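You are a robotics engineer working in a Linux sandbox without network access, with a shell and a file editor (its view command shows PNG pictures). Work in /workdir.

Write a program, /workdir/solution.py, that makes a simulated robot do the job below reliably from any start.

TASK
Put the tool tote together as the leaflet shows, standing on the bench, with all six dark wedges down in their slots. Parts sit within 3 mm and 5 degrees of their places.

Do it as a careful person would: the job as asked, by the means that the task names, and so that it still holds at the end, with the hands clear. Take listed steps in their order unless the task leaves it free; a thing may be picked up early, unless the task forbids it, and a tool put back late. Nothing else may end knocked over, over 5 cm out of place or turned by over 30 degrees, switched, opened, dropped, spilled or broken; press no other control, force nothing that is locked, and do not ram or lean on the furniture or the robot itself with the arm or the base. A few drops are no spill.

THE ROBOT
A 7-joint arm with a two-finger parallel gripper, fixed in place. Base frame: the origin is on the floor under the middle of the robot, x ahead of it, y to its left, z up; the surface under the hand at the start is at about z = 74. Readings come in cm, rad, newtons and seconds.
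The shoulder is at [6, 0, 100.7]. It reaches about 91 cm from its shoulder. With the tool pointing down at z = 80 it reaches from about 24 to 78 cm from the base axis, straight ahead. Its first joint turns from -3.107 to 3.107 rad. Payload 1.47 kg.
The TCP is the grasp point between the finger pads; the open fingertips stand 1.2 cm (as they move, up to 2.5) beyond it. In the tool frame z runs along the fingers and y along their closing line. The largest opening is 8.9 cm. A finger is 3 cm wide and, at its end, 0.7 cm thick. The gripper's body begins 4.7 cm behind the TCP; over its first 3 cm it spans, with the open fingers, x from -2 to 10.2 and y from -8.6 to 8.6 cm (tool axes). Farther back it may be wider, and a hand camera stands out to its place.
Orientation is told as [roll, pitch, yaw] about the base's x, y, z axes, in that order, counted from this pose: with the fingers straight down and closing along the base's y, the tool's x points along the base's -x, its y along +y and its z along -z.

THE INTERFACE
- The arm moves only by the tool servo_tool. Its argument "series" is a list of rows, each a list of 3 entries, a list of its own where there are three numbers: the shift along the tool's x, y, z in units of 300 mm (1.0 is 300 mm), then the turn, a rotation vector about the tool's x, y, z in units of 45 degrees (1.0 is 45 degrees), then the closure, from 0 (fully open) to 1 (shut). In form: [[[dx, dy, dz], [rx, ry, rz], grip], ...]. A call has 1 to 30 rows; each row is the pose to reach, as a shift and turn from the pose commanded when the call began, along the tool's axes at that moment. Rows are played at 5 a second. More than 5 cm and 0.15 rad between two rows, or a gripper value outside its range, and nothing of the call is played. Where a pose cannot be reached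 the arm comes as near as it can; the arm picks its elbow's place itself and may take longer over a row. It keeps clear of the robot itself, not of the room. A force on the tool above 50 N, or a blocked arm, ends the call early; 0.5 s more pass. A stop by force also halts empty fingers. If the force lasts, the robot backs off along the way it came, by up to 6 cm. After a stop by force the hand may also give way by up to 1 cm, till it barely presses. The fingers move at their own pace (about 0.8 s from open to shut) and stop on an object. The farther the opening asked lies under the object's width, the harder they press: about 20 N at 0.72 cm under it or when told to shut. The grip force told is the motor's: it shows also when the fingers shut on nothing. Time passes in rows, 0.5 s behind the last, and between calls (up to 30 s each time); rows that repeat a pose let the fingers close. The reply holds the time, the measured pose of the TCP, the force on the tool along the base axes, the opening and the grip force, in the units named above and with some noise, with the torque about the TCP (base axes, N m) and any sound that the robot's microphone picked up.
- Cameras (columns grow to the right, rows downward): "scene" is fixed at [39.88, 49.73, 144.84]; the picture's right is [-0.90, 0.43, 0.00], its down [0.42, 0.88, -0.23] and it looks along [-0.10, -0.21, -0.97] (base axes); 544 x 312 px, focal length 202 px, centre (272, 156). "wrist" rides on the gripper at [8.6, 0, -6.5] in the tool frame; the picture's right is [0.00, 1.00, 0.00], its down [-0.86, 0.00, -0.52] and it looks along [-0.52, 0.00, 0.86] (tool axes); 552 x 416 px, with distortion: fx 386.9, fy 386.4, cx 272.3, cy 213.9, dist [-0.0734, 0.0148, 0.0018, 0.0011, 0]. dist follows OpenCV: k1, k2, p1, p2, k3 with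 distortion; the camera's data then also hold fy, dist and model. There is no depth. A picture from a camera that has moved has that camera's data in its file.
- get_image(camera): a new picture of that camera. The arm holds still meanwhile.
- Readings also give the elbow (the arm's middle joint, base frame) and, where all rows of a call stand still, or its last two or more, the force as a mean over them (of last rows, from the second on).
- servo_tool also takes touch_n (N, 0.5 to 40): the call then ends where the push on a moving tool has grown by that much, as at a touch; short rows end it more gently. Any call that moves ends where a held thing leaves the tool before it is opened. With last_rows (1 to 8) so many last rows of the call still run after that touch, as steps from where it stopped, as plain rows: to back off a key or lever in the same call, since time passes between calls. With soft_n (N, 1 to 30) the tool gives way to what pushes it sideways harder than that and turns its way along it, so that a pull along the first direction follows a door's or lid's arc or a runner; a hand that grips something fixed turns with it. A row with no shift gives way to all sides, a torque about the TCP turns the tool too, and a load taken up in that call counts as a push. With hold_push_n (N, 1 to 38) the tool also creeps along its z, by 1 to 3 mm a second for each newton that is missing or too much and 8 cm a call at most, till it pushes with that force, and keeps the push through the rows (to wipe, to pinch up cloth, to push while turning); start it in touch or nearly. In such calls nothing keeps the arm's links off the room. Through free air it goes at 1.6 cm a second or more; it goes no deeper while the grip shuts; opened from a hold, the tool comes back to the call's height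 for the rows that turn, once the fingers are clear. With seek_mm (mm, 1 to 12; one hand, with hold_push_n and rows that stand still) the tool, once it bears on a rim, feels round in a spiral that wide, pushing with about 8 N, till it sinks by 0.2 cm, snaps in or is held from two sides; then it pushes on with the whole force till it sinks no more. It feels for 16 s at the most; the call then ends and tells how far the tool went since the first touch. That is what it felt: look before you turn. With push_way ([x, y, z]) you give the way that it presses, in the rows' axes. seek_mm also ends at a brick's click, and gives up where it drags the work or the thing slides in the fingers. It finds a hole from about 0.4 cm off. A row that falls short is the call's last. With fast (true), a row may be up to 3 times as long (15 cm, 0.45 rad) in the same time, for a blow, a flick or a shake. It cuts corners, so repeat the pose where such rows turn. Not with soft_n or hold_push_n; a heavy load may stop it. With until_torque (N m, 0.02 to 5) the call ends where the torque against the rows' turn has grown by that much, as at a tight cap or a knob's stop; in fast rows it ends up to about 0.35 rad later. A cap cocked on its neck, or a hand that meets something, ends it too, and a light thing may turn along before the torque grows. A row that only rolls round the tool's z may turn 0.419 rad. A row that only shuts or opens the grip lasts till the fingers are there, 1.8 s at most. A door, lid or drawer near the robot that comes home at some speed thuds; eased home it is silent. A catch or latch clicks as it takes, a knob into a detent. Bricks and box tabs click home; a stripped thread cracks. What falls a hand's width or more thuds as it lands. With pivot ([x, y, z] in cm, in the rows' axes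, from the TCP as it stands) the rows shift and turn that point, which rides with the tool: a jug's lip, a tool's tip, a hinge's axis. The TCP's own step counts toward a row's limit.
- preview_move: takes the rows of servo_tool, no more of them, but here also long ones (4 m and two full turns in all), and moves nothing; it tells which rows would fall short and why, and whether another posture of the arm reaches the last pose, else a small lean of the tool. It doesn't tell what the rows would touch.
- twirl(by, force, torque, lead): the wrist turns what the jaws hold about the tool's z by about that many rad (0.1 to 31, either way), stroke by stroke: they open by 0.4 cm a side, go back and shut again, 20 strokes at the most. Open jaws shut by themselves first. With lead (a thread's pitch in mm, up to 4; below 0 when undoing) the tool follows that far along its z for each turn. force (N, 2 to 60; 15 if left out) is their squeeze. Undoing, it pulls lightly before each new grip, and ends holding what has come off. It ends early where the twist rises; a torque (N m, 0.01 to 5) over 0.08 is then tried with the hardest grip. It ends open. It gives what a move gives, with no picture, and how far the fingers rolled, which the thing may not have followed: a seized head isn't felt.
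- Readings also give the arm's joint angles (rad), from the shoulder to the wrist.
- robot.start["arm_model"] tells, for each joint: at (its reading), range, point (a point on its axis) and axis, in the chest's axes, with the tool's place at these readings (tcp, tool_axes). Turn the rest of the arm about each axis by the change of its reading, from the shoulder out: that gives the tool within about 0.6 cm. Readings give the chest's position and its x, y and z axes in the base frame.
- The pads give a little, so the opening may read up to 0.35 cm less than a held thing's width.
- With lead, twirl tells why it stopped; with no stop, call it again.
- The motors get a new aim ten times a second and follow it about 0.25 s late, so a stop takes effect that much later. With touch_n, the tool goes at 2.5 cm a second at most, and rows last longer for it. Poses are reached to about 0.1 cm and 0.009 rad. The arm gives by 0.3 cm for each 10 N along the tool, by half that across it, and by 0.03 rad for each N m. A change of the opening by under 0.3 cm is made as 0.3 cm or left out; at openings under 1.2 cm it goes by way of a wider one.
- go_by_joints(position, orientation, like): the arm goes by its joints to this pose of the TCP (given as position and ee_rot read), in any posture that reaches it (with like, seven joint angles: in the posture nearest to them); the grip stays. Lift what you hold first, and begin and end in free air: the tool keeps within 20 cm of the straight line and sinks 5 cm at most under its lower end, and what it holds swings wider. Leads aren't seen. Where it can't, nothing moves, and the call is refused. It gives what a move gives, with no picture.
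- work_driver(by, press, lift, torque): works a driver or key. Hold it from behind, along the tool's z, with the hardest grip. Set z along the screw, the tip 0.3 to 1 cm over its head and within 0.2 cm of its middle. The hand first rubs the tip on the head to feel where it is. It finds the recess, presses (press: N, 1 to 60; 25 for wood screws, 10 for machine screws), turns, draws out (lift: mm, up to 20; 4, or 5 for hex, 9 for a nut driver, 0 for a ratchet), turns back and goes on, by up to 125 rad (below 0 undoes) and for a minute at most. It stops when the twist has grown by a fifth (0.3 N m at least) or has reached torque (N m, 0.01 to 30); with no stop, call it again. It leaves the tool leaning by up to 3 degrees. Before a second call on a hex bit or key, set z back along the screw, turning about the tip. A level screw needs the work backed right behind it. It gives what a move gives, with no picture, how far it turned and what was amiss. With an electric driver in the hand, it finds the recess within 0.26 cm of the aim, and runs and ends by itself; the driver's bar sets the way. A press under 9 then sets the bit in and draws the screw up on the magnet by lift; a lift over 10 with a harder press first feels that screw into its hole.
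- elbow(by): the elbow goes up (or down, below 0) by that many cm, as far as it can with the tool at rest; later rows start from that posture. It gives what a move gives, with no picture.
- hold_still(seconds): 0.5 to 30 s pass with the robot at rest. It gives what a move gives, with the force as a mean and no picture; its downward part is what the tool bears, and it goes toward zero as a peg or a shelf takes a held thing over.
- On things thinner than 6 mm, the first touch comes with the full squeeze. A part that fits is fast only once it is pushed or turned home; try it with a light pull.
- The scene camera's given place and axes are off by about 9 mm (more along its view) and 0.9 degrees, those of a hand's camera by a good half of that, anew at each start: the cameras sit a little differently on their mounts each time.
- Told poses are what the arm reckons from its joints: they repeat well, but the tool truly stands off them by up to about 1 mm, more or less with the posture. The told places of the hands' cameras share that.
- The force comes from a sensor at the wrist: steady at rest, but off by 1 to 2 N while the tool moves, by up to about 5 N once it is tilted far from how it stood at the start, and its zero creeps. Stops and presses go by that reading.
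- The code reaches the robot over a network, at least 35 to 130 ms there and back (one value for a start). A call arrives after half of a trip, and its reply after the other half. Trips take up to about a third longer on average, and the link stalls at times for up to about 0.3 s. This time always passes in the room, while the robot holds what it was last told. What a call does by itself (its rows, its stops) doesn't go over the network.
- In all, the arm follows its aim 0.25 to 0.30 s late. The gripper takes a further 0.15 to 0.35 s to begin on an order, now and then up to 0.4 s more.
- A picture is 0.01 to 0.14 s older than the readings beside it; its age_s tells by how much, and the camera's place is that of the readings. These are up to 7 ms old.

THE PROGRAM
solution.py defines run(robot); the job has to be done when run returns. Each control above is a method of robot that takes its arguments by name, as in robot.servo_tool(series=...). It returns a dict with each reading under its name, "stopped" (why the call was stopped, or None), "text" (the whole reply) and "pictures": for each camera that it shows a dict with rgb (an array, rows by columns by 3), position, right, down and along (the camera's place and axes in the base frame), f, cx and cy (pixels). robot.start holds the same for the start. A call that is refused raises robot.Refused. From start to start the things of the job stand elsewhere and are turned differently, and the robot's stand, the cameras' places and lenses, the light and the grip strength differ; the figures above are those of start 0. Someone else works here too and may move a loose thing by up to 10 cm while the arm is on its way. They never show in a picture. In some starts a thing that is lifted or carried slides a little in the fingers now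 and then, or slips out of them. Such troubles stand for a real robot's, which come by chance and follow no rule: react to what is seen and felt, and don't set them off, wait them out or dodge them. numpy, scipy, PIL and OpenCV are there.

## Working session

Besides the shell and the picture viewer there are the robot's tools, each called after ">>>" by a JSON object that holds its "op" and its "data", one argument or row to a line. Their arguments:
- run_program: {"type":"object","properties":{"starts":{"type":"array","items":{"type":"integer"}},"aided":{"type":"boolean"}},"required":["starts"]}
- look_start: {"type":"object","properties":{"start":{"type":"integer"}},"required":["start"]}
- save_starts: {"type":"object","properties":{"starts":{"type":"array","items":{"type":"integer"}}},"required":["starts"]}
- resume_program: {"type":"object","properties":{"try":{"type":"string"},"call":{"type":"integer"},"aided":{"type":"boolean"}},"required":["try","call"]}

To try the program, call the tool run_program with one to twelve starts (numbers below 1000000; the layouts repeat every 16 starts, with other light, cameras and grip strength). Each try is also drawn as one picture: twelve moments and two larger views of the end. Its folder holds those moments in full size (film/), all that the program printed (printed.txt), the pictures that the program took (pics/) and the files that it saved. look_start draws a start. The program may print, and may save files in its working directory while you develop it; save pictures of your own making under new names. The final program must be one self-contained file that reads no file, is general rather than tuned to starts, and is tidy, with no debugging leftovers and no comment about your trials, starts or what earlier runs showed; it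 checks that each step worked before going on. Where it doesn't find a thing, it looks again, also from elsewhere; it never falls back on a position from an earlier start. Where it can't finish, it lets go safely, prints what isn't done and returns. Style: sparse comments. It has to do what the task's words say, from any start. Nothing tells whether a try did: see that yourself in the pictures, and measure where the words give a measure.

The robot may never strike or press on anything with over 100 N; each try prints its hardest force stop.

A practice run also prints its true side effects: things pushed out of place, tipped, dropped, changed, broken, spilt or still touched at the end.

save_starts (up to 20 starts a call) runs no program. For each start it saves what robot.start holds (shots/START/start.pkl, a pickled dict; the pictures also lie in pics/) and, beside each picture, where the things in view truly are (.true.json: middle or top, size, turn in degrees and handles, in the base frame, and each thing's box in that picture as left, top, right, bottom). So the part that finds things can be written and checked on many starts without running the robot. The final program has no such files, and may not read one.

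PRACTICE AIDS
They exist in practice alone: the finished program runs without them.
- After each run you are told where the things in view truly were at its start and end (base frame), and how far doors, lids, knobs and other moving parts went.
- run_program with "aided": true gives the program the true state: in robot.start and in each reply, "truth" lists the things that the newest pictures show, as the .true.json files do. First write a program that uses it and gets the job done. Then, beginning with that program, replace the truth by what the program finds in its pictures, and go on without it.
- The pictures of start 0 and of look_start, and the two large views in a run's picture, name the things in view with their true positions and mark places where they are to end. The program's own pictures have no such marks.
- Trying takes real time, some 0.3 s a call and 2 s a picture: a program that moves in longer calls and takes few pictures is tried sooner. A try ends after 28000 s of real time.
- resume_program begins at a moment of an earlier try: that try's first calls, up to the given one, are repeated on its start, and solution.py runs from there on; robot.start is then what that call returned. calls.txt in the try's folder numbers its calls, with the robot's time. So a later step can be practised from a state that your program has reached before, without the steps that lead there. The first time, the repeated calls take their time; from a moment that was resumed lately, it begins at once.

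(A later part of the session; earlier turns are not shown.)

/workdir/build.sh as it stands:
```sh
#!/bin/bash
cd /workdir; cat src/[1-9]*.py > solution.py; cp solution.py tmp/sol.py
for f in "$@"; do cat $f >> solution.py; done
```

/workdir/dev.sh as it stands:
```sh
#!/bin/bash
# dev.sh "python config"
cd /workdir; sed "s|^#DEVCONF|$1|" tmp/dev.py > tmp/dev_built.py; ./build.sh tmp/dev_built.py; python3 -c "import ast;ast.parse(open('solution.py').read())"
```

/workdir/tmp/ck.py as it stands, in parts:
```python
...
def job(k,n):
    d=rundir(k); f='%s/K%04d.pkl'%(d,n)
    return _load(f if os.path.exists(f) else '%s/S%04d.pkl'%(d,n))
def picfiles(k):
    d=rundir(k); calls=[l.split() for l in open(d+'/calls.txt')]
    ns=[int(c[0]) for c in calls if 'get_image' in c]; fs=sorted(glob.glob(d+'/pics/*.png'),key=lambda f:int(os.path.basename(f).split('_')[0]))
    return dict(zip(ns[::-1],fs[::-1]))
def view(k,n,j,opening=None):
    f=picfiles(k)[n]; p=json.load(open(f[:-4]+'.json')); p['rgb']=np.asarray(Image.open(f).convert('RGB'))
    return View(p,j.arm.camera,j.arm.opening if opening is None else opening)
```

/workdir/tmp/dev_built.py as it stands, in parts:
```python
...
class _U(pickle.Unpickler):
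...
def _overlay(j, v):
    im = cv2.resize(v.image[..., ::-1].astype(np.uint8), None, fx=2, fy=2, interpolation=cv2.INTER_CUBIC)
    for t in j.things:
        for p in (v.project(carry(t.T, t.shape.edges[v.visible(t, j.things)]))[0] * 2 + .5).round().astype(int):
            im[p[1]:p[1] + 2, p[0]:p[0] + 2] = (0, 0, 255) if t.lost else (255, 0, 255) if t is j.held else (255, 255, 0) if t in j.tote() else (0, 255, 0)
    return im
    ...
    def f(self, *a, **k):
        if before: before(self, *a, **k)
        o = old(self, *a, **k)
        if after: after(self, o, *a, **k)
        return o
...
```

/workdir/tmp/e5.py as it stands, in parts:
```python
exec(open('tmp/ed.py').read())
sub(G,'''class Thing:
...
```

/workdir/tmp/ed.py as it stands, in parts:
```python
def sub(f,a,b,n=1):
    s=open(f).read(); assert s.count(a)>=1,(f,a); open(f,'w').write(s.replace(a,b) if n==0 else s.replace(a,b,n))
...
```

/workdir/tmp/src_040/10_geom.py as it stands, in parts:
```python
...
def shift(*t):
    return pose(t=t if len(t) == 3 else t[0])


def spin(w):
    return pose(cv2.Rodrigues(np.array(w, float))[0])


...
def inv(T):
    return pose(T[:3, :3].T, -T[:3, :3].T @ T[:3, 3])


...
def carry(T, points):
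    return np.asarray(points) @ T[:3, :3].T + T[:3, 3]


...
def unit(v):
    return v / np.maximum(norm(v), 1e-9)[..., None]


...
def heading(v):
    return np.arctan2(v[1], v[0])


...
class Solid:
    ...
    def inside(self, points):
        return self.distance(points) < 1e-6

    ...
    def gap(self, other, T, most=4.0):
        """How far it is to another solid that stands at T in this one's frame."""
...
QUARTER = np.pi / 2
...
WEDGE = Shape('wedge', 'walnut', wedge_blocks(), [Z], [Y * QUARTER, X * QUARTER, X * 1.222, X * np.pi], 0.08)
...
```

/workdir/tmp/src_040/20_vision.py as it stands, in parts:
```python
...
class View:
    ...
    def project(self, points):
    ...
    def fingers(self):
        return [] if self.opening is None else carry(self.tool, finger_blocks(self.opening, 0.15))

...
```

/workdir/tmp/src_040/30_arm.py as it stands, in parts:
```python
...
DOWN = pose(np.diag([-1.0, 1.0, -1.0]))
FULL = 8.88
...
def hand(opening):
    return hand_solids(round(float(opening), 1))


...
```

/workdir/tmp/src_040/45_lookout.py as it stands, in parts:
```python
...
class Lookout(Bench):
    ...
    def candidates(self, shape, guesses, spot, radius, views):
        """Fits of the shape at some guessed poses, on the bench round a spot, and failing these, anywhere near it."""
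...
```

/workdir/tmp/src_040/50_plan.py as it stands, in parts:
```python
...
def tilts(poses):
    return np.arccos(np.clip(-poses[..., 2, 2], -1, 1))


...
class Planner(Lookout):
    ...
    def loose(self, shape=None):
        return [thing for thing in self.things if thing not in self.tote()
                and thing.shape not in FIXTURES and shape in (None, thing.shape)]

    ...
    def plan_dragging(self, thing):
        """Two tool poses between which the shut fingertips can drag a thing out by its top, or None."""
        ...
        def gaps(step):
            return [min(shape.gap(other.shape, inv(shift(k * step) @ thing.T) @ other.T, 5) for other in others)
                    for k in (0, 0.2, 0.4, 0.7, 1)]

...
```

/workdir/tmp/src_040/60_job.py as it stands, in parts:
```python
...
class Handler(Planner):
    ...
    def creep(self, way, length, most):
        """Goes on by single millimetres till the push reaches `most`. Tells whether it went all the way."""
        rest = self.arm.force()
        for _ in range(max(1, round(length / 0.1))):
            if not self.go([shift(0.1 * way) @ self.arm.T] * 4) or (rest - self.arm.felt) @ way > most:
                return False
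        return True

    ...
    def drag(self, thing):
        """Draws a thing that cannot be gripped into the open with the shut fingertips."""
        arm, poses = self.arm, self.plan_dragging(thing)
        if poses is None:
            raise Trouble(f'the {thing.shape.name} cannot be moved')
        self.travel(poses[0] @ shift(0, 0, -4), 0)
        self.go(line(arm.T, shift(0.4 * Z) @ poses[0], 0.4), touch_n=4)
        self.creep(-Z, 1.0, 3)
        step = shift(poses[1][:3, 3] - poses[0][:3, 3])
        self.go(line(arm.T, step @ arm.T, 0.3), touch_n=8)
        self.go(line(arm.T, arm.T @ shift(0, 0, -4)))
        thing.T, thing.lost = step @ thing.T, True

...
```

View /workdir/tmp/v.png

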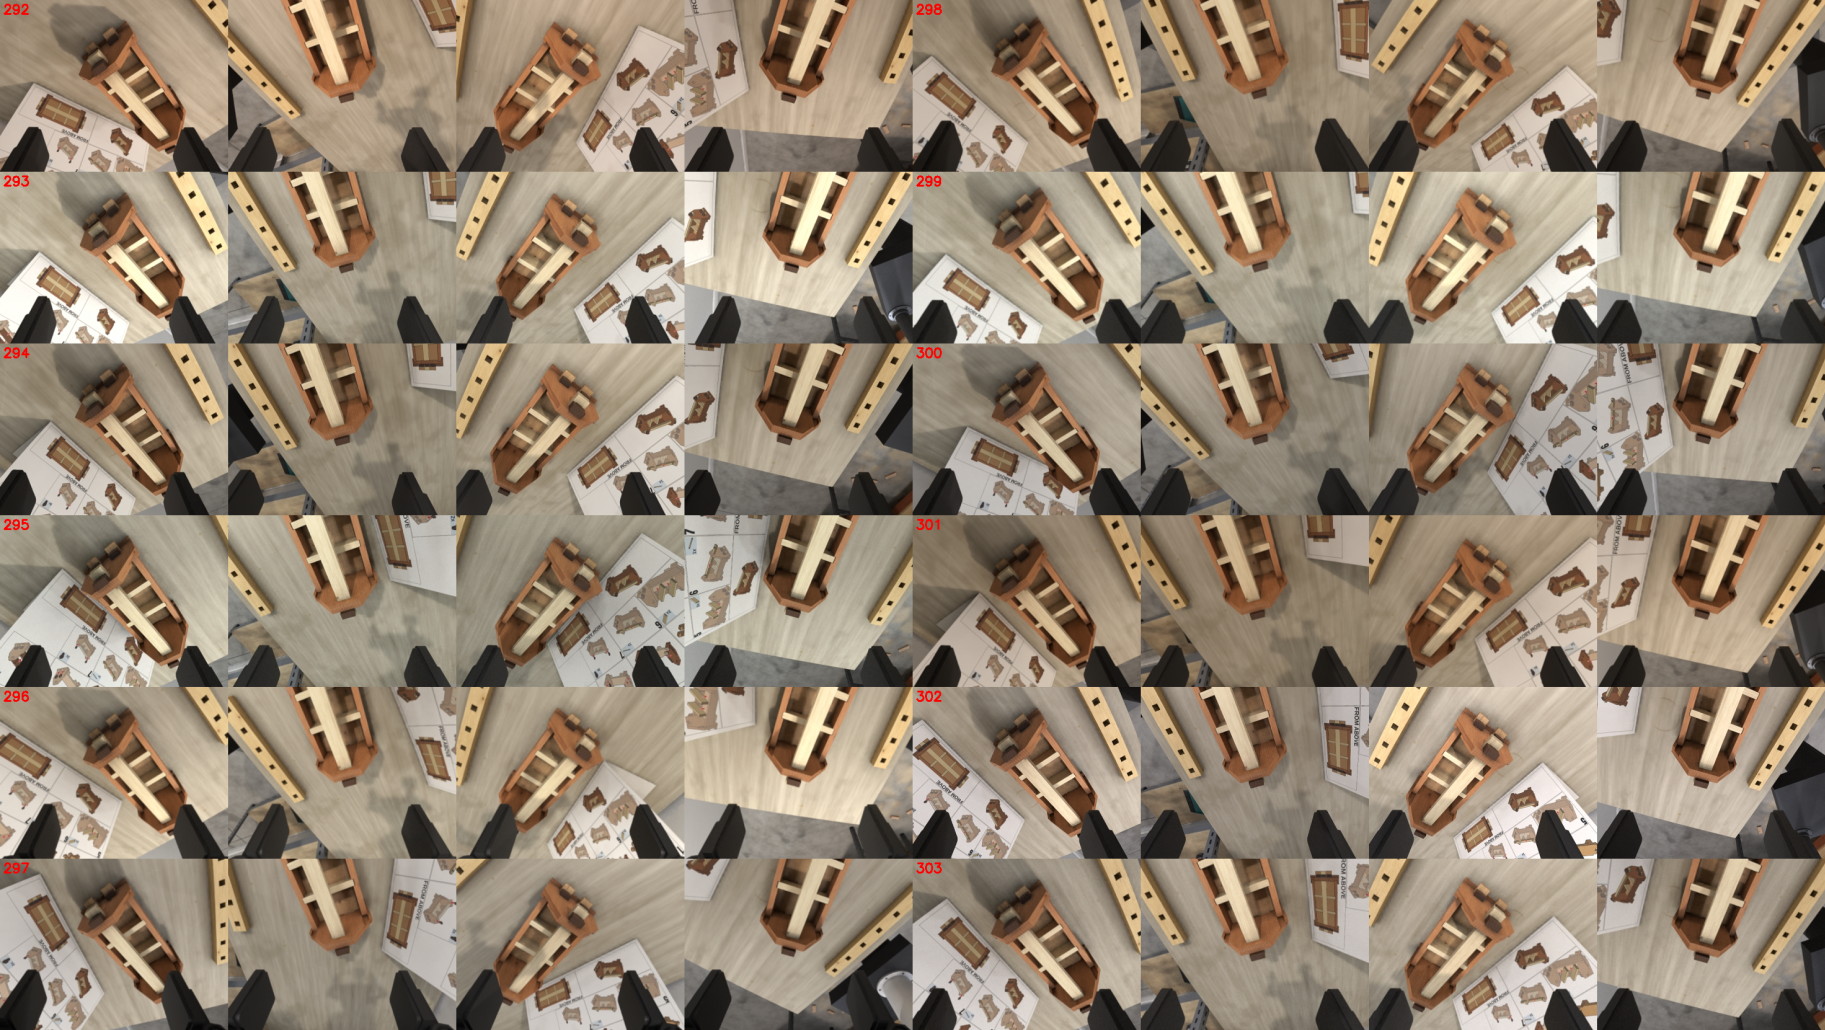

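```bash
cd /workdir; awk '$1>=868' runs/041_start298/log.txt | grep -E 'TROUBLE|found|drag|take|set_down|creep|!' | cut -c1-130 | head -90; grep -n 'def plan_dragging' -A32 src/50_plan.py
```

```text
 874   ! servo_tool stopped in row 25: the held thing left the tool; the commanded pose is now the measured one []
 876 TROUBLE the wedge slipped out
 890   found [28.2, 48.5, 75.1] up [-0.0, 1.0, -0.0]
 890 drag wedge [28.2, 48.5, 75.1]
 903   creep False steps 7 of 1.0 F [-0.3, -0.3, -0.2, -0.2, -0.2, 0.0, 1.6, 4.0]
 916   found [28.0, 48.7, 75.0] up [0.0, 0.94, 0.34]
 916 drag wedge [28.0, 48.7, 75.0]
 931   creep True steps 10 of 1.0 F [-0.6, -0.5, -0.7, -0.6, -0.8, -0.7, -0.5, -0.6, -0.6, -0.6, -0.6]
 950   found [28.0, 48.7, 75.0] up [0.01, 0.95, 0.32]
 950 drag wedge [28.0, 48.7, 75.0]
 966   creep True steps 10 of 1.0 F [-0.7, -0.7, -0.6, -0.7, -0.8, -0.6, -0.7, -0.7, -0.7, -0.6, -0.5]
 987   found [28.0, 48.7, 75.0] up [-0.02, 0.94, 0.33]
 987 drag wedge [28.0, 48.7, 75.0]
1002   creep True steps 10 of 1.0 F [-0.9, -0.8, -0.6, -0.7, -0.8, -0.8, -0.8, -0.8, -0.9, -0.9, -0.8]
1023   found [28.0, 48.7, 75.0] up [-0.0, 0.94, 0.33]
1023 drag wedge [28.0, 48.7, 75.0]
1038   creep True steps 10 of 1.0 F [-0.7, -0.6, -0.5, -0.6, -0.6, -0.7, -0.6, -0.6, -0.5, -0.5, -0.6]
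1059   found [28.0, 48.7, 75.0] up [-0.01, 0.94, 0.34]
1059 drag wedge [28.0, 48.7, 75.0]
1074   creep True steps 10 of 1.0 F [-0.5, -0.5, -0.7, -0.7, -0.7, -0.4, -0.7, -0.6, -0.7, -0.8, -0.8]
1095   found [28.0, 48.7, 75.0] up [-0.0, 0.94, 0.34]
1095 drag wedge [28.0, 48.7, 75.0]
1110   creep True steps 10 of 1.0 F [-0.4, -0.6, -0.6, -0.6, -0.4, -0.4, -0.3, -0.6, -0.6, -0.5, -0.5]
1132   found [28.0, 48.7, 75.0] up [-0.0, 0.94, 0.34]
1132 drag wedge [28.0, 48.7, 75.0]
1147   creep True steps 10 of 1.0 F [-0.7, -0.7, -0.7, -0.8, -0.8, -0.7, -0.7, -0.6, -0.7, -0.6, -0.7]
1168   found [28.0, 48.7, 75.0] up [-0.01, 0.94, 0.33]
1168 drag wedge [28.0, 48.7, 75.0]
1183   creep True steps 10 of 1.0 F [-0.6, -0.7, -0.7, -0.6, -0.7, -0.8, -0.7, -0.5, -0.4, -0.5, -0.6]
1204   found [28.0, 48.7, 75.0] up [0.01, 0.95, 0.32]
1204 take wedge [28.0, 48.7, 75.0] G [0.0, 2.22, 1.7] tilt 0.46 w 1.2 goal [24.4, 54.4, 74.3]
1211 set_down
1224   creep False steps 6 of 2.5 F [-1.2, -1.3, -1.4, -1.4, -1.5, -0.8, 1.3]
1227 take wedge [23.1, 53.1, 75.0] G [0.0, 1.23, 4.14] tilt 0.31 w 1.2 goal [11.0, 53.0, 73.9]
1235 set_down
1246   creep False steps 5 of 2.5 F [-1.8, -1.8, -1.9, -1.9, -1.9, -0.5]
1249 take wedge [11.2, 53.1, 76.0] G [1.2, 0.0, 4.35] tilt 0.0 w 2.4 goal 0.7
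1272   creep True steps 7 of 0.66 F [-0.5, -0.5, -0.5, -0.4, -0.4, -0.5, -0.5, -0.4]
1284   creep False steps 9 of 1.3 F [-0.4, -0.2, -0.3, -0.5, -0.4, -0.5, -0.4, -0.3, 0.2, 1.9]
397:    def plan_dragging(self, thing):
398-        """Two tool poses between which the shut fingertips can drag a thing out by its top, or None."""
399-        shape, others = thing.shape, [other for other in self.things if other is not thing]
400-        top, tips = thing.middle + np.outer(np.arange(10, 0, -0.05), Z), hand(0)[0].hull
401-        top = top[shape.inside(carry(inv(thing.T), top)).argmax()]
402-
403-        def gaps(step):
404-            return [min(shape.gap(other.shape, inv(shift(k * step) @ thing.T) @ other.T, 5) for other in others)
405-                    for k in (0, 0.2, 0.4, 0.7, 1)]
406-
407-        inside = Chart.distances(1 - Chart.covered([self.outline]))
408-        steps = [5 * carry(spin(turn * Z), X) for turn in np.linspace(0, 2 * np.pi, 16, endpoint=False)]
409-        steps.sort(key=lambda step: -sum(gaps(step)) - min(5, inside(top + step))
410-                   - 3 * self.unrest * self.dice.random())
411-        for step in (step for step in steps if min(gaps(step)) > gaps(step)[0] - 0.3 and inside(top + step) > 0):
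412-            for lean, side, turn in itertools.product((0, 0.3, 0.6), (0, 0.8, -0.8), np.arange(12) * np.pi / 6):
413-                T = spin(lean * np.cross(Z, carry(spin(side * Z), unit(step)))) @ spin(turn * Z) @ DOWN
414-                T = shift(top - carry(T, 2.4 * Z) * [1, 1, 0] - carry(T, tips)[:, 2].min() * Z) @ T
415-                poses = np.array([T @ shift(0, 0, -4), T, shift(step / 2) @ T, shift(step) @ T])
416-                if self.workable(poses, 0, backs=(0,)).all() and all(
417-                        hand_gap(other.shape, inv(P) @ other.T, 0, 0.5) > 0.3 for P in poses for other in others):
418-                    return poses[[1, 3]]
419-
420-    def good_sites(self, sites, margin):
421-        """Yields those poses of the bottom at which all the work is within reach and clear of the fixtures."""
422-        for some in np.array_split(sites, len(sites) // 100 + 1):
423-            poses = some[:, None] @ working_poses()
424-            poses[..., :3, 3] += margin * unit((poses[..., :3, 3] - self.arm.shoulder) * [1, 1, 0])
425-            reached = self.arm.solve(poses)[1].reshape(len(some), 2, -1)
426-            for site in some[reached[..., :3].all((1, 2)) & reached[..., 3].any(1)]:
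427-                ends = [site @ shift(left * seat.way) @ seat.T for seat in self.steps[0] for left in (0, 3, 6)]
428-                hands = [site @ T @ shift(0, 0, k) for T in working_poses() for k in (0, 5)]
429-                if (not self.swept(END, ends, 0.3 + margin) - set(self.loose())
```

```bash
cd /workdir; ls runs/041_start298/L09[0-5]*.jpg runs/041_start298/L08[89]*.jpg | xargs -n1 basename | tr '\n' ' '; bash tmp/lg.sh 041_start298 866 952 170; cat tmp/ck.py; sed -n 1,140p src/50_plan.py
```

```text
 869 look  tote 0.12/1 [39.78, 39.46, 73.91] [0.0, 0.0] 
 872 look held 0.66/126 d[-0.0, -0.02, 0.03] r[-0.0, -0.003, -0.0] tote 0.00/0 [39.78, 39.46, 73.91] [-0.0, -0.0] 
 872   opening 2.39
 872   route low 29 2 top 17.5
 874   ! row 25: the held thing left the tool; 
 876 TROUBLE the wedge slipped out
 876 == next wedge done 12 clock 1642.9 cpu 220
 876 find wedge [28.0, 48.5, 76.0]
 883   cand [(0.7, 88, [28.3, 48.5, 75.1], [-0.1, -1.0, 0.0]), (0.67, 86, [28.3, 48.5, 75.1], [0.0, 1.0, 0.0]), (0.66, 89, [28.2, 48.5, 75.1], [0.0, 1.0, -0.0])] cpu 222
 887   cand [(0.69, 128, [28.3, 48.6, 75.0], [0.2, 1.0, -0.0]), (0.69, 126, [28.2, 48.5, 75.1], [0.0, 1.0, -0.0]), (0.68, 127, [28.2, 48.5, 75.1], [0.0, 1.0, -0.0])] cpu 
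 890   cand [(0.74, 158, [28.2, 48.5, 75.1], [0.0, 1.0, 0.0]), (0.74, 162, [28.3, 48.5, 75.1], [-0.0, -1.0, 0.0]), (0.74, 160, [28.2, 48.5, 75.1], [0.0, 1.0, -0.0])] cpu 
 890   found [28.2, 48.5, 75.1] up [-0.0, 1.0, -0.0]
 890 check True False [0.07, -0.0, 0.0] [-0.0, -0.0, 0.001]
 890 drag wedge [28.2, 48.5, 75.1]
 903   creep False steps 7 of 1.0 F [-0.3, -0.3, -0.2, -0.2, -0.2, 0.0, 1.6, 4.0]
 905 == next wedge done 12 clock 1748.8 cpu 255
 905 find wedge [23.6, 50.4, 75.1]
 914   cand [(0.73, 41, [28.0, 48.7, 75.0], [0.0, 0.9, 0.3]), (0.7, 41, [28.0, 48.7, 75.0], [-0.0, 0.9, 0.3]), (0.65, 37, [27.9, 48.7, 75.1], [0.0, 1.0, 0.0])] cpu 257
 916   cand [(0.75, 87, [28.0, 48.7, 75.0], [0.1, 0.9, 0.3]), (0.74, 84, [28.0, 48.7, 75.0], [0.0, 0.9, 0.3]), (0.72, 83, [28.0, 48.7, 75.0], [-0.1, -0.9, 0.3])] cpu 260
 916   found [28.0, 48.7, 75.0] up [0.0, 0.94, 0.34]
 916 check True False [0.09, -0.01, -0.0] [-0.0, -0.0, -0.0]
 916 check True False [0.0, 0.0, 0.0] [0.0, -0.0, 0.0]
 916 drag wedge [28.0, 48.7, 75.0]
 931   creep True steps 10 of 1.0 F [-0.6, -0.5, -0.7, -0.6, -0.8, -0.7, -0.5, -0.6, -0.6, -0.6, -0.6]
 933 == next wedge done 12 clock 1843.7 cpu 277
 933 find wedge [24.4, 52.2, 75.0]
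 943   cand [(0.66, 68, [28.1, 48.7, 74.9], [-0.0, 1.0, 0.0]), (0.66, 54, [27.9, 48.7, 75.2], [-0.0, -0.9, 0.4]), (0.64, 55, [28.0, 48.7, 75.0], [0.0, 0.9, 0.3])] cpu 280
 945   cand [(0.67, 100, [28.0, 48.7, 75.0], [0.0, 0.9, 0.3]), (0.66, 100, [28.0, 48.8, 75.0], [0.1, 0.9, 0.3]), (0.66, 100, [28.0, 48.7, 75.0], [0.0, 0.9, 0.3])] cpu 282
 948   cand [(0.65, 152, [28.0, 48.7, 75.0], [0.0, 0.9, 0.3]), (0.65, 152, [28.0, 48.7, 75.0], [0.0, 0.9, 0.3]), (0.64, 153, [28.0, 48.7, 75.0], [0.0, 0.9, 0.3])] cpu 286
 950   cand [(0.65, 204, [28.0, 48.7, 75.0], [-0.0, 0.9, 0.3]), (0.65, 206, [28.0, 48.7, 75.0], [-0.0, 0.9, 0.3]), (0.6, 196, [28.0, 48.7, 75.0], [-0.0, -0.9, 0.3])] cpu 
 950   found [28.0, 48.7, 75.0] up [0.01, 0.95, 0.32]
 950 check True False [0.07, -0.02, 0.0] [-0.0, -0.0, 0.001]
 950 drag wedge [28.0, 48.7, 75.0]
# load checkpoints and pictures of a run
import sys,glob,json,os
src=open('/workdir/solution.py').read(); exec(src)
from PIL import Image
class _Fake: n=0
_S['r']=_Fake(); _log=lambda *a:print(*a)
def rundir(k): return glob.glob('/workdir/runs/%s*'%k)[0]
def job(k,n):
    d=rundir(k); f='%s/K%04d.pkl'%(d,n)
    return _load(f if os.path.exists(f) else '%s/S%04d.pkl'%(d,n))
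def picfiles(k):
    d=rundir(k); calls=[l.split() for l in open(d+'/calls.txt')]
    ns=[int(c[0]) for c in calls if 'get_image' in c]; fs=sorted(glob.glob(d+'/pics/*.png'),key=lambda f:int(os.path.basename(f).split('_')[0]))
    return dict(zip(ns[::-1],fs[::-1]))
def view(k,n,j,opening=None):
    f=picfiles(k)[n]; p=json.load(open(f[:-4]+'.json')); p['rgb']=np.asarray(Image.open(f).convert('RGB'))
    return View(p,j.arm.camera,j.arm.opening if opening is None else opening)

# ---------------------------------------------------------------- planning

HOVER, SPARE = 6.0, 1.4
FIXTURES = (STAND, LEAFLET)


class Seat:
    """Where a part belongs in the bottom's frame, and the straight way in.

    way points back out. gates are the depths still to go at which the part has to enter something.
    leads are the points of the part that enter first; each follows a host, the seat of another part.
    short is the depth at which the fingers let go: a wedge drops the last bit, the bar is pushed.
    A board goes into its grooves heel first, with its toe higher by rise.
    """

    def __init__(self, step, shape, T, way, aside, start, gates, leads, hosts=()):
        self.step, self.shape, self.T, self.way, self.aside, self.start = step, shape, T, way, aside, start
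        self.gates, self.leads, self.hosts = gates, np.array(leads, float), hosts
        self.steepest = {WEDGE: 0.7, END: 0.3}.get(shape, 0.05)
        self.short = {WEDGE: 0.7, HANDLE: 2.6}.get(shape, 0.0)
        self.rise = {SIDE: 1.0, DIVIDER: 0.6}.get(shape, 0.0)
        self.thing, self.misses, self.stance = None, 0, np.eye(4)
        if self.rise:
            heel, toe = self.leads
            along = unit(toe - heel)
            self.stance = shift(0.15 * along) @ spin_about(heel, self.rise / norm(toe - heel) * np.cross(along, Z))


def leaflet_steps():
    signs = (1, -1)

    def place(x, y, z, quarters):
        return shift(x, y, z) @ spin(quarters * QUARTER * Z)

    ends = [Seat(0, END, place(10.7 * s, 0, 0, s + 1), s * X, Z, 5.8, [4.0], [(0.7, 2.6 * t, 3.3) for t in signs])
            for s in signs]
    wedges = [Seat(1, WEDGE, place(12.085 * s, 2.6 * t, 1.8, s - 1), Z, s * X, 3.0, [2.2], [(0, 0, 0)])
              for s in signs for t in signs]
    sides = [Seat(2, SIDE, place(0, 5.6 * t, 2.6, t + 1), Z, t * Y, 11.0, [9.85],
                  [(-10.45 * s * t, 0, 0) for s in signs], ends) for t in signs]
    dividers = [Seat(3, DIVIDER, place(3.4 * s, 0, 4, s), Z, -s * X, 4.9, [4.0],
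                     [(5.35 * s * t, 0, 0) for t in signs], sides) for s in signs]
    handle = Seat(4, HANDLE, shift(0, 0, 13.4), X, Z, 26.4, [25.4, 4.0], [(10.7 * s, 0, 0.8) for s in signs], ends)
    keys = [Seat(5, WEDGE, place(12.085 * s, 0, 12.8, s - 1), Z, s * X, 4.2, [2.2], [(0, 0, 0)], [handle])
            for s in signs]
    return [ends, wedges, sides, dividers, [handle], keys]


def distance_between(a, b):
    return a.shape.gap(b.shape, inv(a.T) @ b.T, 15)


def tilts(poses):
    return np.arccos(np.clip(-poses[..., 2, 2], -1, 1))


def usable(poses, widths, level, steepest=1.1):
    """Which tool poses are steep enough and clear of the bench."""
    good, widths = tilts(poses) < steepest, np.broadcast_to(widths, len(poses))
    for width in np.unique(widths):
        points = np.concatenate([solid.hull for opening in (width, width + SPARE) for solid in hand(opening)])
        some = good & (widths == width)
        good[some] = (poses[some, 2, :3] @ points.T).min(1) + poses[some, 2, 3] > level + 0.17
    return good


@functools.lru_cache(None)
def clear_grips(step):
    """Which grips leave room between the hand and the parts that are in place by this step."""
    steps = leaflet_steps()
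    seat = steps[step][0]
    parts = [Thing(BOTTOM, np.eye(4))] + [other for seats in steps[:step + 1] for other in seats if other is not seat]
    grasps = grasps_of(seat.shape)
    clear = tilts(seat.T @ grasps.G) < seat.steepest
    for i in np.nonzero(clear & (seat.shape is not HANDLE))[0]:
        home, width = shift(seat.short * seat.way) @ seat.T @ grasps.G[i], grasps.width[i]
        stages = [(home, width), (home, width + SPARE), (home @ shift(0, 0, -3), width + SPARE),
                  (shift((seat.start - seat.short) * seat.way) @ home, width)]
        clear[i] = all(hand_gap(part.shape, inv(T) @ part.T, opening, 0.3) > 0.2
                       for T, opening in stages for part in parts)
    return clear


def working_poses():
    """The farthest poses of the hand round the tote, in the bottom's frame."""
    poses = [shift(15.4, y, 12) @ spin(0.26 * Y) for y in (2.6, -2.6)] + [shift(13.5, 0, 24), shift(19, 0, 16.5)]
    return np.array([spin((turn + np.pi) * Z) @ T @ spin(np.pi * Z) @ DOWN for turn in (0, np.pi) for T in poses])


class Plan:
    """Take the thing, seen as `twin`, at `grip` in its frame; hold it by G; bring it to `goal`."""

    def __init__(self, thing, twin, G, width, goal, cost, blockers, skew=np.eye(4)):
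        self.thing, self.twin, self.G, self.width, self.goal = thing, twin, G, width, goal
        self.cost, self.blockers, self.grip = cost + 1.5 * len(blockers), blockers, G @ skew


class Planner(Lookout):
    def __init__(self, robot):
        super().__init__(robot)
        self.steps, self.site, self.skyline, self.bumps = leaflet_steps(), None, None, []

    def loose(self, shape=None):
        return [thing for thing in self.things if thing not in self.tote()
                and thing.shape not in FIXTURES and shape in (None, thing.shape)]

    def open_seats(self, shape=None):
        """The empty seats of the first step that has any."""
        steps = ([seat for seat in step if not seat.thing and shape in (None, seat.shape)] for step in self.steps)
        return next(filter(None, steps), [])

    def tote_to_be(self):
        site = self.bottom.T if self.site is None else self.site
        return [Thing(BOTTOM, site)] + [Thing(seat.shape, site @ seat.T) for step in self.steps[:3] for seat in step]

    def place_of(self, seat, left=0.0):
        """The seat's pose as its hosts really stand, with a depth left to go."""
        T = self.bottom.T @ seat.T
        if seat.hosts and all(host.thing for host in seat.hosts):
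            drawn = carry(T, seat.leads)
            real = np.array([carry(host.thing.T @ inv(host.T) @ seat.T, lead)
                             for host, lead in zip(seat.hosts, seat.leads)])
            turn = np.cross(unit(drawn[-1] - drawn[0]), unit(real[-1] - real[0]))
            T = shift(real.mean(0)) @ spin(turn) @ shift(-drawn.mean(0)) @ T
        return T @ shift(left * seat.way @ seat.T[:3, :3])

    def way_out(self, seat):
        return self.bottom.T[:3, :3] @ seat.way

    def approach(self, seat):
        """Where a part waits before it goes in."""
        aside = self.bottom.T[:3, :3] @ seat.aside * {WEDGE: 1.6, END: 2.2}.get(seat.shape, 0.5)
        return shift(aside) @ self.place_of(seat, seat.start)

    def depth_left(self, seat, T):
        mark = seat.leads.mean(0) if seat.shape is END else seat.shape.middle
        return (carry(inv(self.place_of(seat)) @ T, mark) - mark) @ (seat.way @ seat.T[:3, :3])

    def astray(self, seat, T):ls: cannot access 'runs/041_start298/L09[0-5]*.jpg': No such file or directory
ls: cannot access 'runs/041_start298/L08[89]*.jpg': No such file or directory
basename: missing operand
Try 'basename --help' for more information.
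```

```bash
cd /workdir; cat > tmp/t33.py <<'EOF'
exec(open('tmp/ck.py').read())
k='041_start298'
j=job(k,933); w=[t for t in j.loose(WEDGE)][0]
j2=job(k,1227)
pf=picfiles(k); ns=[n for n in pf if 933<n<=950]; print(ns)
w.T=None
EOF
python3 - <<'EOF'
import sys; sys.argv=['x']
exec(open('/workdir/tmp/ck.py').read())
k='041_start298'
pf=picfiles(k); ns=sorted(n for n in pf if 905<n<=916); print(ns)
j=job(k,905); w=j.loose(WEDGE)[0]
views=[view(k,n,j,FULL) for n in ns]
spot=np.array([28,48.7,j.level])
fits=sorted(j.candidates(WEDGE,[],spot,10,views),key=lambda f:-f.score); w.T=fits[0].T; w.lost=False
print(np.round(inv(j.bottom.T)@w.T,2), j.level)
P=j.plan_dragging(w); print(np.round(inv(j.bottom.T)@P,2), tilts(P))
for d in np.arange(-.4,1.3,.2): print(round(d,1), round(hand(0)[0].gap(WEDGE,inv(shift(-d*Z)@P[0])@w.T),2))
ims=[]
for v in views[-4:]:
    im=_overlay(j,v); c=(v.project(w.middle)[0]*2).astype(int); x,y=np.clip(c,160,np.array(im.shape[1::-1])-160); ims.append(cv2.resize(im[y-160:y+160,x-160:x+160],None,fx=1.2,fy=1.2))
cv2.imwrite('/workdir/tmp/v.png',np.hstack(ims))
EOF
```

```text
[908, 911, 914, 916]
  cand [(0.74, 84, [28.0, 48.7, 75.0], [0.0, 0.9, 0.3]), (0.73, 81, [28.0, 48.7, 75.0], [-0.1, -0.9, 0.4]), (0.72, 84, [28.0, 48.7, 75.0], [0.0, 0.9, 0.3])] cpu 4
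[[ 0.02  0.34 -0.94 16.95]
 [-1.    0.   -0.02  0.02]
 [-0.    0.94  0.34  0.37]
 [ 0.    0.    0.    1.  ]] 73.91105403778016
[[[ 0.82  0.09 -0.56 16.32]
  [ 0.16 -0.98  0.07 -0.18]
  [-0.54 -0.15 -0.83  5.29]
  [ 0.    0.    0.    1.  ]]

 [[ 0.82  0.09 -0.56 21.28]
  [ 0.16 -0.98  0.07 -0.79]
  [-0.54 -0.15 -0.83  5.29]
  [ 0.    0.    0.    1.  ]]] [0.6 0.6]
-0.4 0.78
-0.2 0.7
0.0 0.6
0.2 0.43
0.4 0.27
0.6 0.1
0.8 -0.06
1.0 -0.13
1.2 -0.23
```

View /workdir/tmp/v.png

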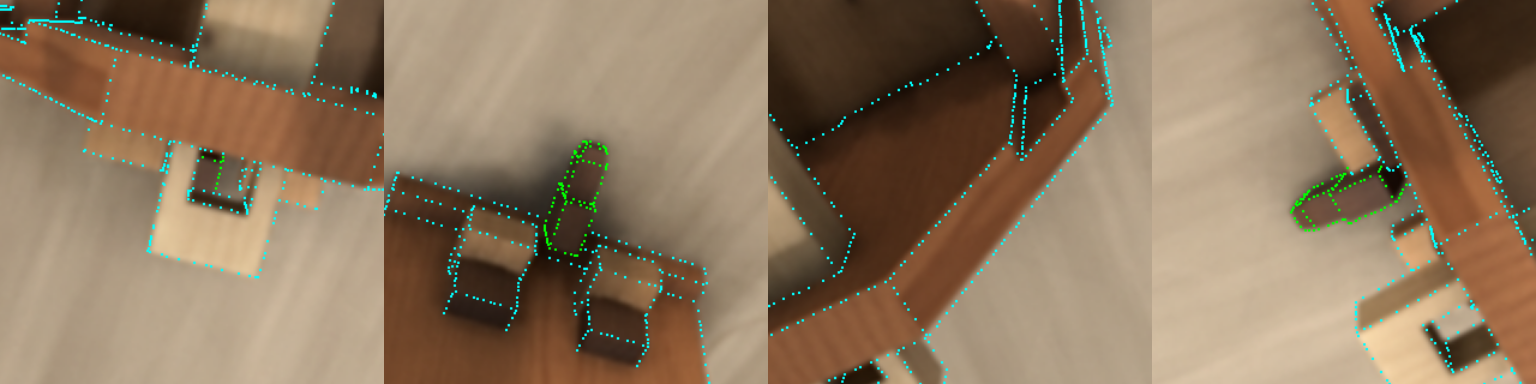

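```bash
cd /workdir; export OMP_NUM_THREADS=1; cat > tmp/e1.py <<'EOF'
exec(open('tmp/ed.py').read())
sub(P, """        top, tips = thing.middle + np.outer(np.arange(10, 0, -0.05), Z), hand(0)[0].hull
        top = top[shape.inside(carry(inv(thing.T), top)).argmax()]

""", """
        def top(offset):
            plumb = thing.middle + offset + np.outer(np.arange(10, -1, -0.05), Z)
            return plumb[shape.inside(carry(inv(thing.T), plumb))][:1]

""")
sub(P, """        steps.sort(key=lambda step: -sum(gaps(step)) - min(5, inside(top + step))
                   - 3 * self.unrest * self.dice.random())
        for step in (step for step in steps if min(gaps(step)) > gaps(step)[0] - 0.3 and inside(top + step) > 0):
            for lean, side, turn in itertools.product((0, 0.3, 0.6), (0, 0.8, -0.8), np.arange(12) * np.pi / 6):
                T = spin(lean * np.cross(Z, carry(spin(side * Z), unit(step)))) @ spin(turn * Z) @ DOWN
                T = shift(top - carry(T, 2.4 * Z) * [1, 1, 0] - carry(T, tips)[:, 2].min() * Z) @ T
""", """        steps = [step for step in steps if min(gaps(step)) > gaps(step)[0] - 0.3 and inside(thing.middle + step) > 0]
        steps.sort(key=lambda step: -sum(gaps(step)) - min(5, inside(thing.middle + step))
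                   - 3 * self.unrest * self.dice.random())
        for step in steps:
            for spot, lean, side, turn in itertools.product(np.r_[top(0), top(0.2 * step)], (0, 0.3, 0.6),
                                                            (0, 0.8, -0.8), np.arange(12) * np.pi / 6):
                T = spin(lean * np.cross(Z, carry(spin(side * Z), unit(step)))) @ spin(turn * Z) @ DOWN
                tips = carry(T, hand(0)[0].hull)
                T = shift(spot - tips[tips[:, 2] < tips[:, 2].min() + 0.2].mean(0)) @ T
""")
sub(J, "self.creep(-Z, 1.0, 3)\n        step", "self.creep(-Z, 1.4, 3)\n        step")
EOF
python3 tmp/e1.py; ./dev.sh "MAX_TROUBLE=14"; awk 'length>120' src/[1-9]*.py
cat > tmp/t33.py <<'EOF'
exec(open('/workdir/tmp/ck.py').read())
k='041_start298'
pf=picfiles(k); ns=sorted(n for n in pf if 905<n<=916); print(ns)
j=job(k,905); w=j.loose(WEDGE)[0]
views=[view(k,n,j,FULL) for n in ns]
spot=np.array([28,48.7,j.level])
fits=sorted(j.candidates(WEDGE,[],spot,10,views),key=lambda f:-f.score); w.T=fits[0].T; w.lost=False
t=time.time();P=j.plan_dragging(w); print(time.time()-t); print(np.round(inv(j.bottom.T)@P,2), tilts(P))
for d in np.arange(-.4,1.3,.2): print(round(d,1), round(hand(0)[0].gap(WEDGE,inv(shift(-d*Z)@P[0])@w.T),2))
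EOF
python3 tmp/t33.py; grep -n 'def plan_moving' -B2 -A48 src/50_plan.py; grep -n 'def grasps_of' -B3 -A45 src/30_arm.py src/40_bench.py | cut -d- -f3- | head -70
```

```text
[908, 911, 914, 916]
  cand [(0.74, 84, [28.0, 48.7, 75.0], [0.0, 0.9, 0.3]), (0.73, 81, [28.0, 48.7, 75.0], [-0.1, -0.9, 0.4]), (0.72, 84, [28.0, 48.7, 75.0], [0.0, 0.9, 0.3])] cpu 3
0.6416928768157959
[[[-0.09  0.82 -0.56 16.58]
  [ 0.98  0.16  0.07  1.05]
  [ 0.15 -0.54 -0.83  3.99]
  [ 0.    0.    0.    1.  ]]

 [[-0.09  0.82 -0.56 21.55]
  [ 0.98  0.16  0.07  0.44]
  [ 0.15 -0.54 -0.83  4.  ]
  [ 0.    0.    0.    1.  ]]] [0.6 0.6]
-0.4 -0.03
-0.2 -0.17
0.0 -0.28
0.2 -0.35
0.4 -0.34
0.6 -0.23
0.8 -0.24
1.0 -0.33
1.2 -0.32
350-                return spots[k], costs[k]
351-
352:    def plan_moving(self, thing, staying):
353-        """The best way to set a thing down elsewhere, on its way to a seat, while some others stay; or None."""
354-        shape, grasps, best = thing.shape, grasps_of(thing.shape), None
355-        for rests, steepest, margin in (shape.rests[:1], 0.3, 1.5), (shape.rests, 1.1, 1.0), (shape.rests, 1.1, 0.5):
356-            if steepest < 1 and abs(thing.T[2, 2]) < 0.97:
357-                continue
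358-            places, ahead = self.resting_places(thing, rests, steepest, margin), np.full(len(grasps.G), np.inf)
359-            for _, onward, grips, table in places:
360-                ahead[grips] = np.minimum(ahead[grips], (table + onward[:, None]).min(0))
361-            costs, tried = ahead + self.grip_costs(shape, thing.T), collections.Counter()
362-            for angle in 0, 0.2, -0.2, 0.4, -0.4:
363-                skew, index = spin_about(1.5 * Z, angle * X), np.argsort(costs)[:(costs < 99).sum()]
364-                for i in index[self.workable(thing.T @ grasps.G[index] @ skew, grasps.width[index])]:
365-                    G, width, penalty = grasps.G[i], grasps.width[i], 8 * abs(angle)
366-                    tried[angle, grasps.family[i]] += 1
367-                    if (best and costs[i] + penalty > best.cost - 0.3) or tried[angle, grasps.family[i]] > 8:
368-                        continue
369-                    here = self.in_the_way_of(thing, thing.T @ G @ skew, width, [thing, *staying, *self.tote()])
370-                    offers = ((spots, onward + table[:, grips == i].min(1, initial=99))
371-                              for spots, onward, grips, table in places)
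372-                    there = here is not None and self.best_spot(thing, G, width, *map(np.concatenate, zip(*offers)))
373-                    if there:
374-                        plan = Plan(thing, np.eye(4), G, width, there[0], costs[i] - ahead[i] + there[1] + penalty,
375-                                    here | self.burden(thing), skew)
376-                        best = plan if best is None or plan.cost < best.cost else best
377-            if best and best.cost < 34:
378-                break
379-        return best
380-
381-    def spot_for_held(self):
382-        """A free pose on the bench for what is held, with the grip as it is, or None."""
383-        thing, G, below = self.held, inv(self.hold), levelled(self.held.T, self.level)
384-        if (thing.T[2, 2] > 0.99 and Chart(Chart.covered([self.outline]))(below[:3, 3])
385-                and all(thing.shape.gap(other.shape, inv(below) @ other.T, 0.6) > 0.5
386-                        for other in self.things if other is not thing)
387-                and self.best_spot(thing, G, self.width, below[None], np.zeros(1))):
388-            return below
389-        for rest, twin in itertools.product(thing.shape.rests, thing.shape.twins):
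390-            if tilts(rest @ twin @ G) < 1.1:
391-                spots, costs = self.free_spots(thing, rest @ twin)
392-                found = self.best_spot(thing, G, self.width, spots,
393-                                       costs + [0.2 * self.arm.swing(self.arm.T, T @ G) for T in spots])
394-                if found:
395-                    return found[0]
396-
397-    def plan_dragging(self, thing):
398-        """Two tool poses between which the shut fingertips can drag a thing out by its top, or None."""
399-        shape, others = thing.shape, [other for other in self.things if other is not thing]
400-
```

```bash
cd /workdir; export OMP_NUM_THREADS=1; cat > tmp/e1.py <<'EOF'
exec(open('tmp/ed.py').read())
sub(P, """            for spot, lean, side, turn in itertools.product(np.r_[top(0), top(0.2 * step)], (0, 0.3, 0.6),
                                                            (0, 0.8, -0.8), np.arange(12) * np.pi / 6):
                T = spin(lean * np.cross(Z, carry(spin(side * Z), unit(step)))) @ spin(turn * Z) @ DOWN
                tips = carry(T, hand(0)[0].hull)
                T = shift(spot - tips[tips[:, 2] < tips[:, 2].min() + 0.2].mean(0)) @ T
""", """            spots = np.concatenate([top(k * step) for k in (0, -0.08, 0.2)])
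            for lean, spot, side, quarters in itertools.product(
                    (0, 0.3, 0.6), spots, (0, 0.5, -0.5, 1, -1), range(4)):
                T = spin((heading(step) + side) * Z) @ spin(lean * Y) @ spin(quarters * QUARTER * Z) @ DOWN
                tips = carry(T, fingers.hull)
                T = shift(spot - tips[tips[:, 2] < tips[:, 2].min() + 0.1].mean(0)) @ T
                if lean and fingers.gap(shape, inv(T) @ thing.T) < -0.12:
                    continue
""")
sub(P, """        shape, others = thing.shape, [other for other in self.things if other is not thing]

        def top(""", """        shape, fingers, others = thing.shape, hand(0)[0], [other for other in self.things if other is not thing]

        def top(""")
EOF
python3 tmp/e1.py; ./dev.sh "MAX_TROUBLE=14"; awk 'length>120' src/[1-9]*.py; python3 tmp/t33.py; grep -n 'def plan_dragging' -A32 src/50_plan.py
```

```text
[908, 911, 914, 916]
  cand [(0.74, 84, [28.0, 48.7, 75.0], [0.0, 0.9, 0.3]), (0.73, 81, [28.0, 48.7, 75.0], [-0.1, -0.9, 0.4]), (0.72, 84, [28.0, 48.7, 75.0], [0.0, 0.9, 0.3])] cpu 3
0.908236026763916
[[[ 8.300e-01 -1.000e-02 -5.600e-01  1.512e+01]
  [-1.000e-02 -1.000e+00  1.000e-02 -2.000e-02]
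  [-5.600e-01 -0.000e+00 -8.300e-01  5.210e+00]
  [ 0.000e+00  0.000e+00  0.000e+00  1.000e+00]]

 [[ 8.300e-01 -1.000e-02 -5.600e-01  1.947e+01]
  [-1.000e-02 -1.000e+00  1.000e-02 -2.480e+00]
  [-5.600e-01 -0.000e+00 -8.300e-01  5.210e+00]
  [ 0.000e+00  0.000e+00  0.000e+00  1.000e+00]]] [0.6 0.6]
-0.4 0.34
-0.2 0.15
0.0 -0.03
0.2 -0.12
0.4 -0.16
0.6 -0.18
0.8 -0.2
1.0 -0.2
1.2 -0.2
397:    def plan_dragging(self, thing):
398-        """Two tool poses between which the shut fingertips can drag a thing out by its top, or None."""
399-        shape, fingers, others = thing.shape, hand(0)[0], [other for other in self.things if other is not thing]
400-
401-        def top(offset):
402-            plumb = thing.middle + offset + np.outer(np.arange(10, -1, -0.05), Z)
403-            return plumb[shape.inside(carry(inv(thing.T), plumb))][:1]
404-
405-        def gaps(step):
406-            return [min(shape.gap(other.shape, inv(shift(k * step) @ thing.T) @ other.T, 5) for other in others)
407-                    for k in (0, 0.2, 0.4, 0.7, 1)]
408-
409-        inside = Chart.distances(1 - Chart.covered([self.outline]))
410-        steps = [5 * carry(spin(turn * Z), X) for turn in np.linspace(0, 2 * np.pi, 16, endpoint=False)]
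411-        steps = [step for step in steps if min(gaps(step)) > gaps(step)[0] - 0.3 and inside(thing.middle + step) > 0]
412-        steps.sort(key=lambda step: -sum(gaps(step)) - min(5, inside(thing.middle + step))
413-                   - 3 * self.unrest * self.dice.random())
414-        for step in steps:
415-            spots = np.concatenate([top(k * step) for k in (0, -0.08, 0.2)])
416-            for lean, spot, side, quarters in itertools.product(
417-                    (0, 0.3, 0.6), spots, (0, 0.5, -0.5, 1, -1), range(4)):
418-                T = spin((heading(step) + side) * Z) @ spin(lean * Y) @ spin(quarters * QUARTER * Z) @ DOWN
419-                tips = carry(T, fingers.hull)
420-                T = shift(spot - tips[tips[:, 2] < tips[:, 2].min() + 0.1].mean(0)) @ T
421-                if lean and fingers.gap(shape, inv(T) @ thing.T) < -0.12:
422-                    continue
423-                poses = np.array([T @ shift(0, 0, -4), T, shift(step / 2) @ T, shift(step) @ T])
424-                if self.workable(poses, 0, backs=(0,)).all() and all(
425-                        hand_gap(other.shape, inv(P) @ other.T, 0, 0.5) > 0.3 for P in poses for other in others):
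426-                    return poses[[1, 3]]
427-
428-    def good_sites(self, sites, margin):
429-        """Yields those poses of the bottom at which all the work is within reach and clear of the fixtures."""
```

```bash
cd /workdir; ./dev.sh "MAX_TROUBLE=14; RESUME='/workdir/runs/041_start298/S0905.pkl'"; ls runs/041_start298/S0905.pkl
```

```text
runs/041_start298/S0905.pkl
```

>>> {"op": "resume_program", "data": {
  "try": "041_start298",
  "call": 905
}}

```text
start 298: the program ran to its end; ended at 3568 s after 573 calls; force stops 0; side effects: none; picture: runs/042_start298/film.png
truly, at the start (base frame, cm): tote bottom middle [39.9, 39.6, 76.0], turned -37.0 degrees; tote end middle [27.4, 57.5, 82.2], turned -15.0 degrees; tote end middle [59.8, 31.9, 82.2], turned 143.0 degrees; grooved side middle [28.2, 71.8, 76.7], turned 33.0 degrees; grooved side middle [57.4, 16.5, 76.7], turned 34.0 degrees; tote divider middle [13.6, 60.6, 76.0], turned -28.0 degrees; tote divider middle [83.4, 26.7, 76.0], turned 77.0 degrees; handle bar middle [29.5, 35.5, 74.8], turned -45.0 degrees; tusk wedge middle [37.9, 61.5, 76.1], turned 36.0 degrees; tusk wedge middle [41.0, 11.7, 76.1], turned 127.0 degrees; tusk wedge middle [54.3, 42.1, 76.1], turned -14.0 degrees; tusk wedge middle [38.7, 15.5, 76.1], turned -136.0 degrees; key stand middle [25.6, 29.9, 75.4], turned -45.0 degrees
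truly, at the end (base frame, cm): tote bottom middle [39.8, 39.5, 76.0], turned -38.0 degrees; tote end middle [31.3, 46.1, 82.2], turned -38.0 degrees; tote end middle [48.3, 32.9, 82.2], turned 143.0 degrees; grooved side middle [43.3, 43.9, 79.3], turned 142.0 degrees; grooved side middle [36.4, 35.1, 79.3], turned -38.0 degrees; tote divider middle [37.2, 41.6, 80.0], turned 52.0 degrees; tote divider middle [42.5, 37.4, 80.0], turned 52.0 degrees; handle bar middle [39.8, 39.4, 88.2], turned 142.0 degrees; tusk wedge middle [31.9, 49.0, 77.9], turned -38.0 degrees; tusk wedge middle [28.7, 44.9, 77.9], turned 142.0 degrees; tusk wedge middle [49.3, 32.0, 88.9], turned 142.0 degrees; tusk wedge middle [28.0, 48.7, 75.1], turned 53.0 degrees; key stand middle [25.6, 29.9, 75.4], turned -45.0 degrees; leaflet middle [59.7, 62.0, 87.3], turned -40.0 degrees
seated 12 cpu 450
```

```bash
cd /workdir; cat runs/042_start298/log.txt | grep -E 'TROUBLE|found|drag|take|set_down|creep|!|Error|File' | cut -c1-150 | head -50; cat runs/042_start298/printed.txt | tail -3; ls runs/042_start298/pics | head -5; ls runs/042_start298/pics | wc -l
```

```text
 916   found [28.1, 48.8, 75.0] up [-0.16, -0.93, 0.34]
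 916 drag wedge [28.1, 48.8, 75.0]
 927   creep False steps 6 of 1.4 F [-0.6, -0.6, -0.6, -0.7, -0.6, 1.6, 4.0]
 945   found [28.0, 48.7, 75.0] up [0.0, 0.94, 0.34]
 945 drag wedge [28.0, 48.7, 75.0]
 956   creep False steps 6 of 1.4 F [-0.5, -0.6, -0.5, -0.6, -0.5, 1.8, 4.1]
 969   found [27.9, 48.7, 75.0] up [0.0, 0.94, 0.34]
 969 drag wedge [27.9, 48.7, 75.0]
 978   creep False steps 5 of 1.4 F [-0.5, -0.4, -0.6, -0.4, 0.7, 3.8]
 991   found [27.9, 48.7, 75.0] up [0.0, 0.94, 0.34]
 991 drag wedge [27.9, 48.7, 75.0]
1001   creep False steps 6 of 1.4 F [-0.7, -0.6, -0.7, -0.7, 0.6, 2.0, 4.0]
1014   found [27.9, 48.7, 75.0] up [0.0, 0.94, 0.34]
1014 drag wedge [27.9, 48.7, 75.0]
1024   creep False steps 6 of 1.4 F [-0.6, -0.7, -0.5, -0.5, 0.6, 2.1, 4.1]
1037   found [27.9, 48.7, 75.0] up [0.0, 0.94, 0.34]
1037 drag wedge [27.9, 48.7, 75.0]
1046   creep False steps 5 of 1.4 F [-0.5, -0.5, -0.5, -0.6, 1.6, 4.0]
1059   found [28.0, 48.7, 75.0] up [0.0, 0.94, 0.34]
1059 drag wedge [28.0, 48.7, 75.0]
1069   creep False steps 6 of 1.4 F [-0.6, -0.7, -0.7, -0.5, 0.1, 2.0, 4.1]
1082   found [27.9, 48.7, 75.0] up [0.0, 0.94, 0.34]
1082 drag wedge [27.9, 48.7, 75.0]
1091   creep False steps 5 of 1.4 F [-0.5, -0.4, -0.4, -0.4, 0.5, 3.9]
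1104   found [28.0, 48.7, 75.0] up [0.0, 0.94, 0.34]
1104 drag wedge [28.0, 48.7, 75.0]
1113   creep False steps 5 of 1.4 F [-0.4, -0.4, -0.5, -0.4, 1.4, 4.4]
1126   found [28.0, 48.7, 75.0] up [0.0, 0.94, 0.34]
1126 drag wedge [28.0, 48.7, 75.0]
1135   creep False steps 5 of 1.4 F [-0.6, -0.5, -0.5, -0.6, 1.1, 4.2]
1148   found [28.0, 48.7, 75.0] up [-0.0, 0.94, 0.34]
1148 drag wedge [28.0, 48.7, 75.0]
1158   creep False steps 6 of 1.4 F [-0.4, -0.4, -0.6, -0.4, -0.4, 1.9, 3.6]
1171   found [27.9, 48.7, 75.0] up [0.0, 0.94, 0.34]
1171 drag wedge [27.9, 48.7, 75.0]
1181   creep False steps 6 of 1.4 F [-0.8, -0.8, -0.6, -0.6, 0.9, 2.2, 4.2]
1194   found [27.9, 48.7, 75.0] up [0.0, 0.94, 0.34]
1194 drag wedge [27.9, 48.7, 75.0]
1204   creep False steps 6 of 1.4 F [-0.6, -0.7, -0.6, -0.6, -0.4, 1.8, 4.3]
1217   found [28.0, 48.7, 75.0] up [0.0, 0.94, 0.34]
1217 drag wedge [28.0, 48.7, 75.0]
1227   creep False steps 6 of 1.4 F [-0.5, -0.4, -0.3, -0.6, -0.5, 1.7, 4.4]
1228   ! servo_tool stopped in row 3: the force on the tool changed by as much as was asked; the commanded pose now lies on the row's line, as far alo
1240   found [27.9, 48.7, 75.0] up [0.0, 0.94, 0.34]
1240 drag wedge [27.9, 48.6, 75.0]
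1250   creep False steps 6 of 1.4 F [-0.6, -0.4, -0.4, -0.4, 0.8, 2.2, 4.2]
1263   found [28.0, 48.7, 75.0] up [0.0, 0.94, 0.34]
1263 drag wedge [28.0, 48.7, 75.0]
1273   creep False steps 6 of 1.4 F [-0.3, -0.3, -0.3, -0.3, -0.2, 2.0, 4.4]
1286   found [27.9, 48.7, 75.0] up [0.0, 0.94, 0.34]
seated 12 cpu 450
1001_wrist.json
1001_wrist.png
1003_wrist.json
1003_wrist.png
1006_wrist.json
158
```

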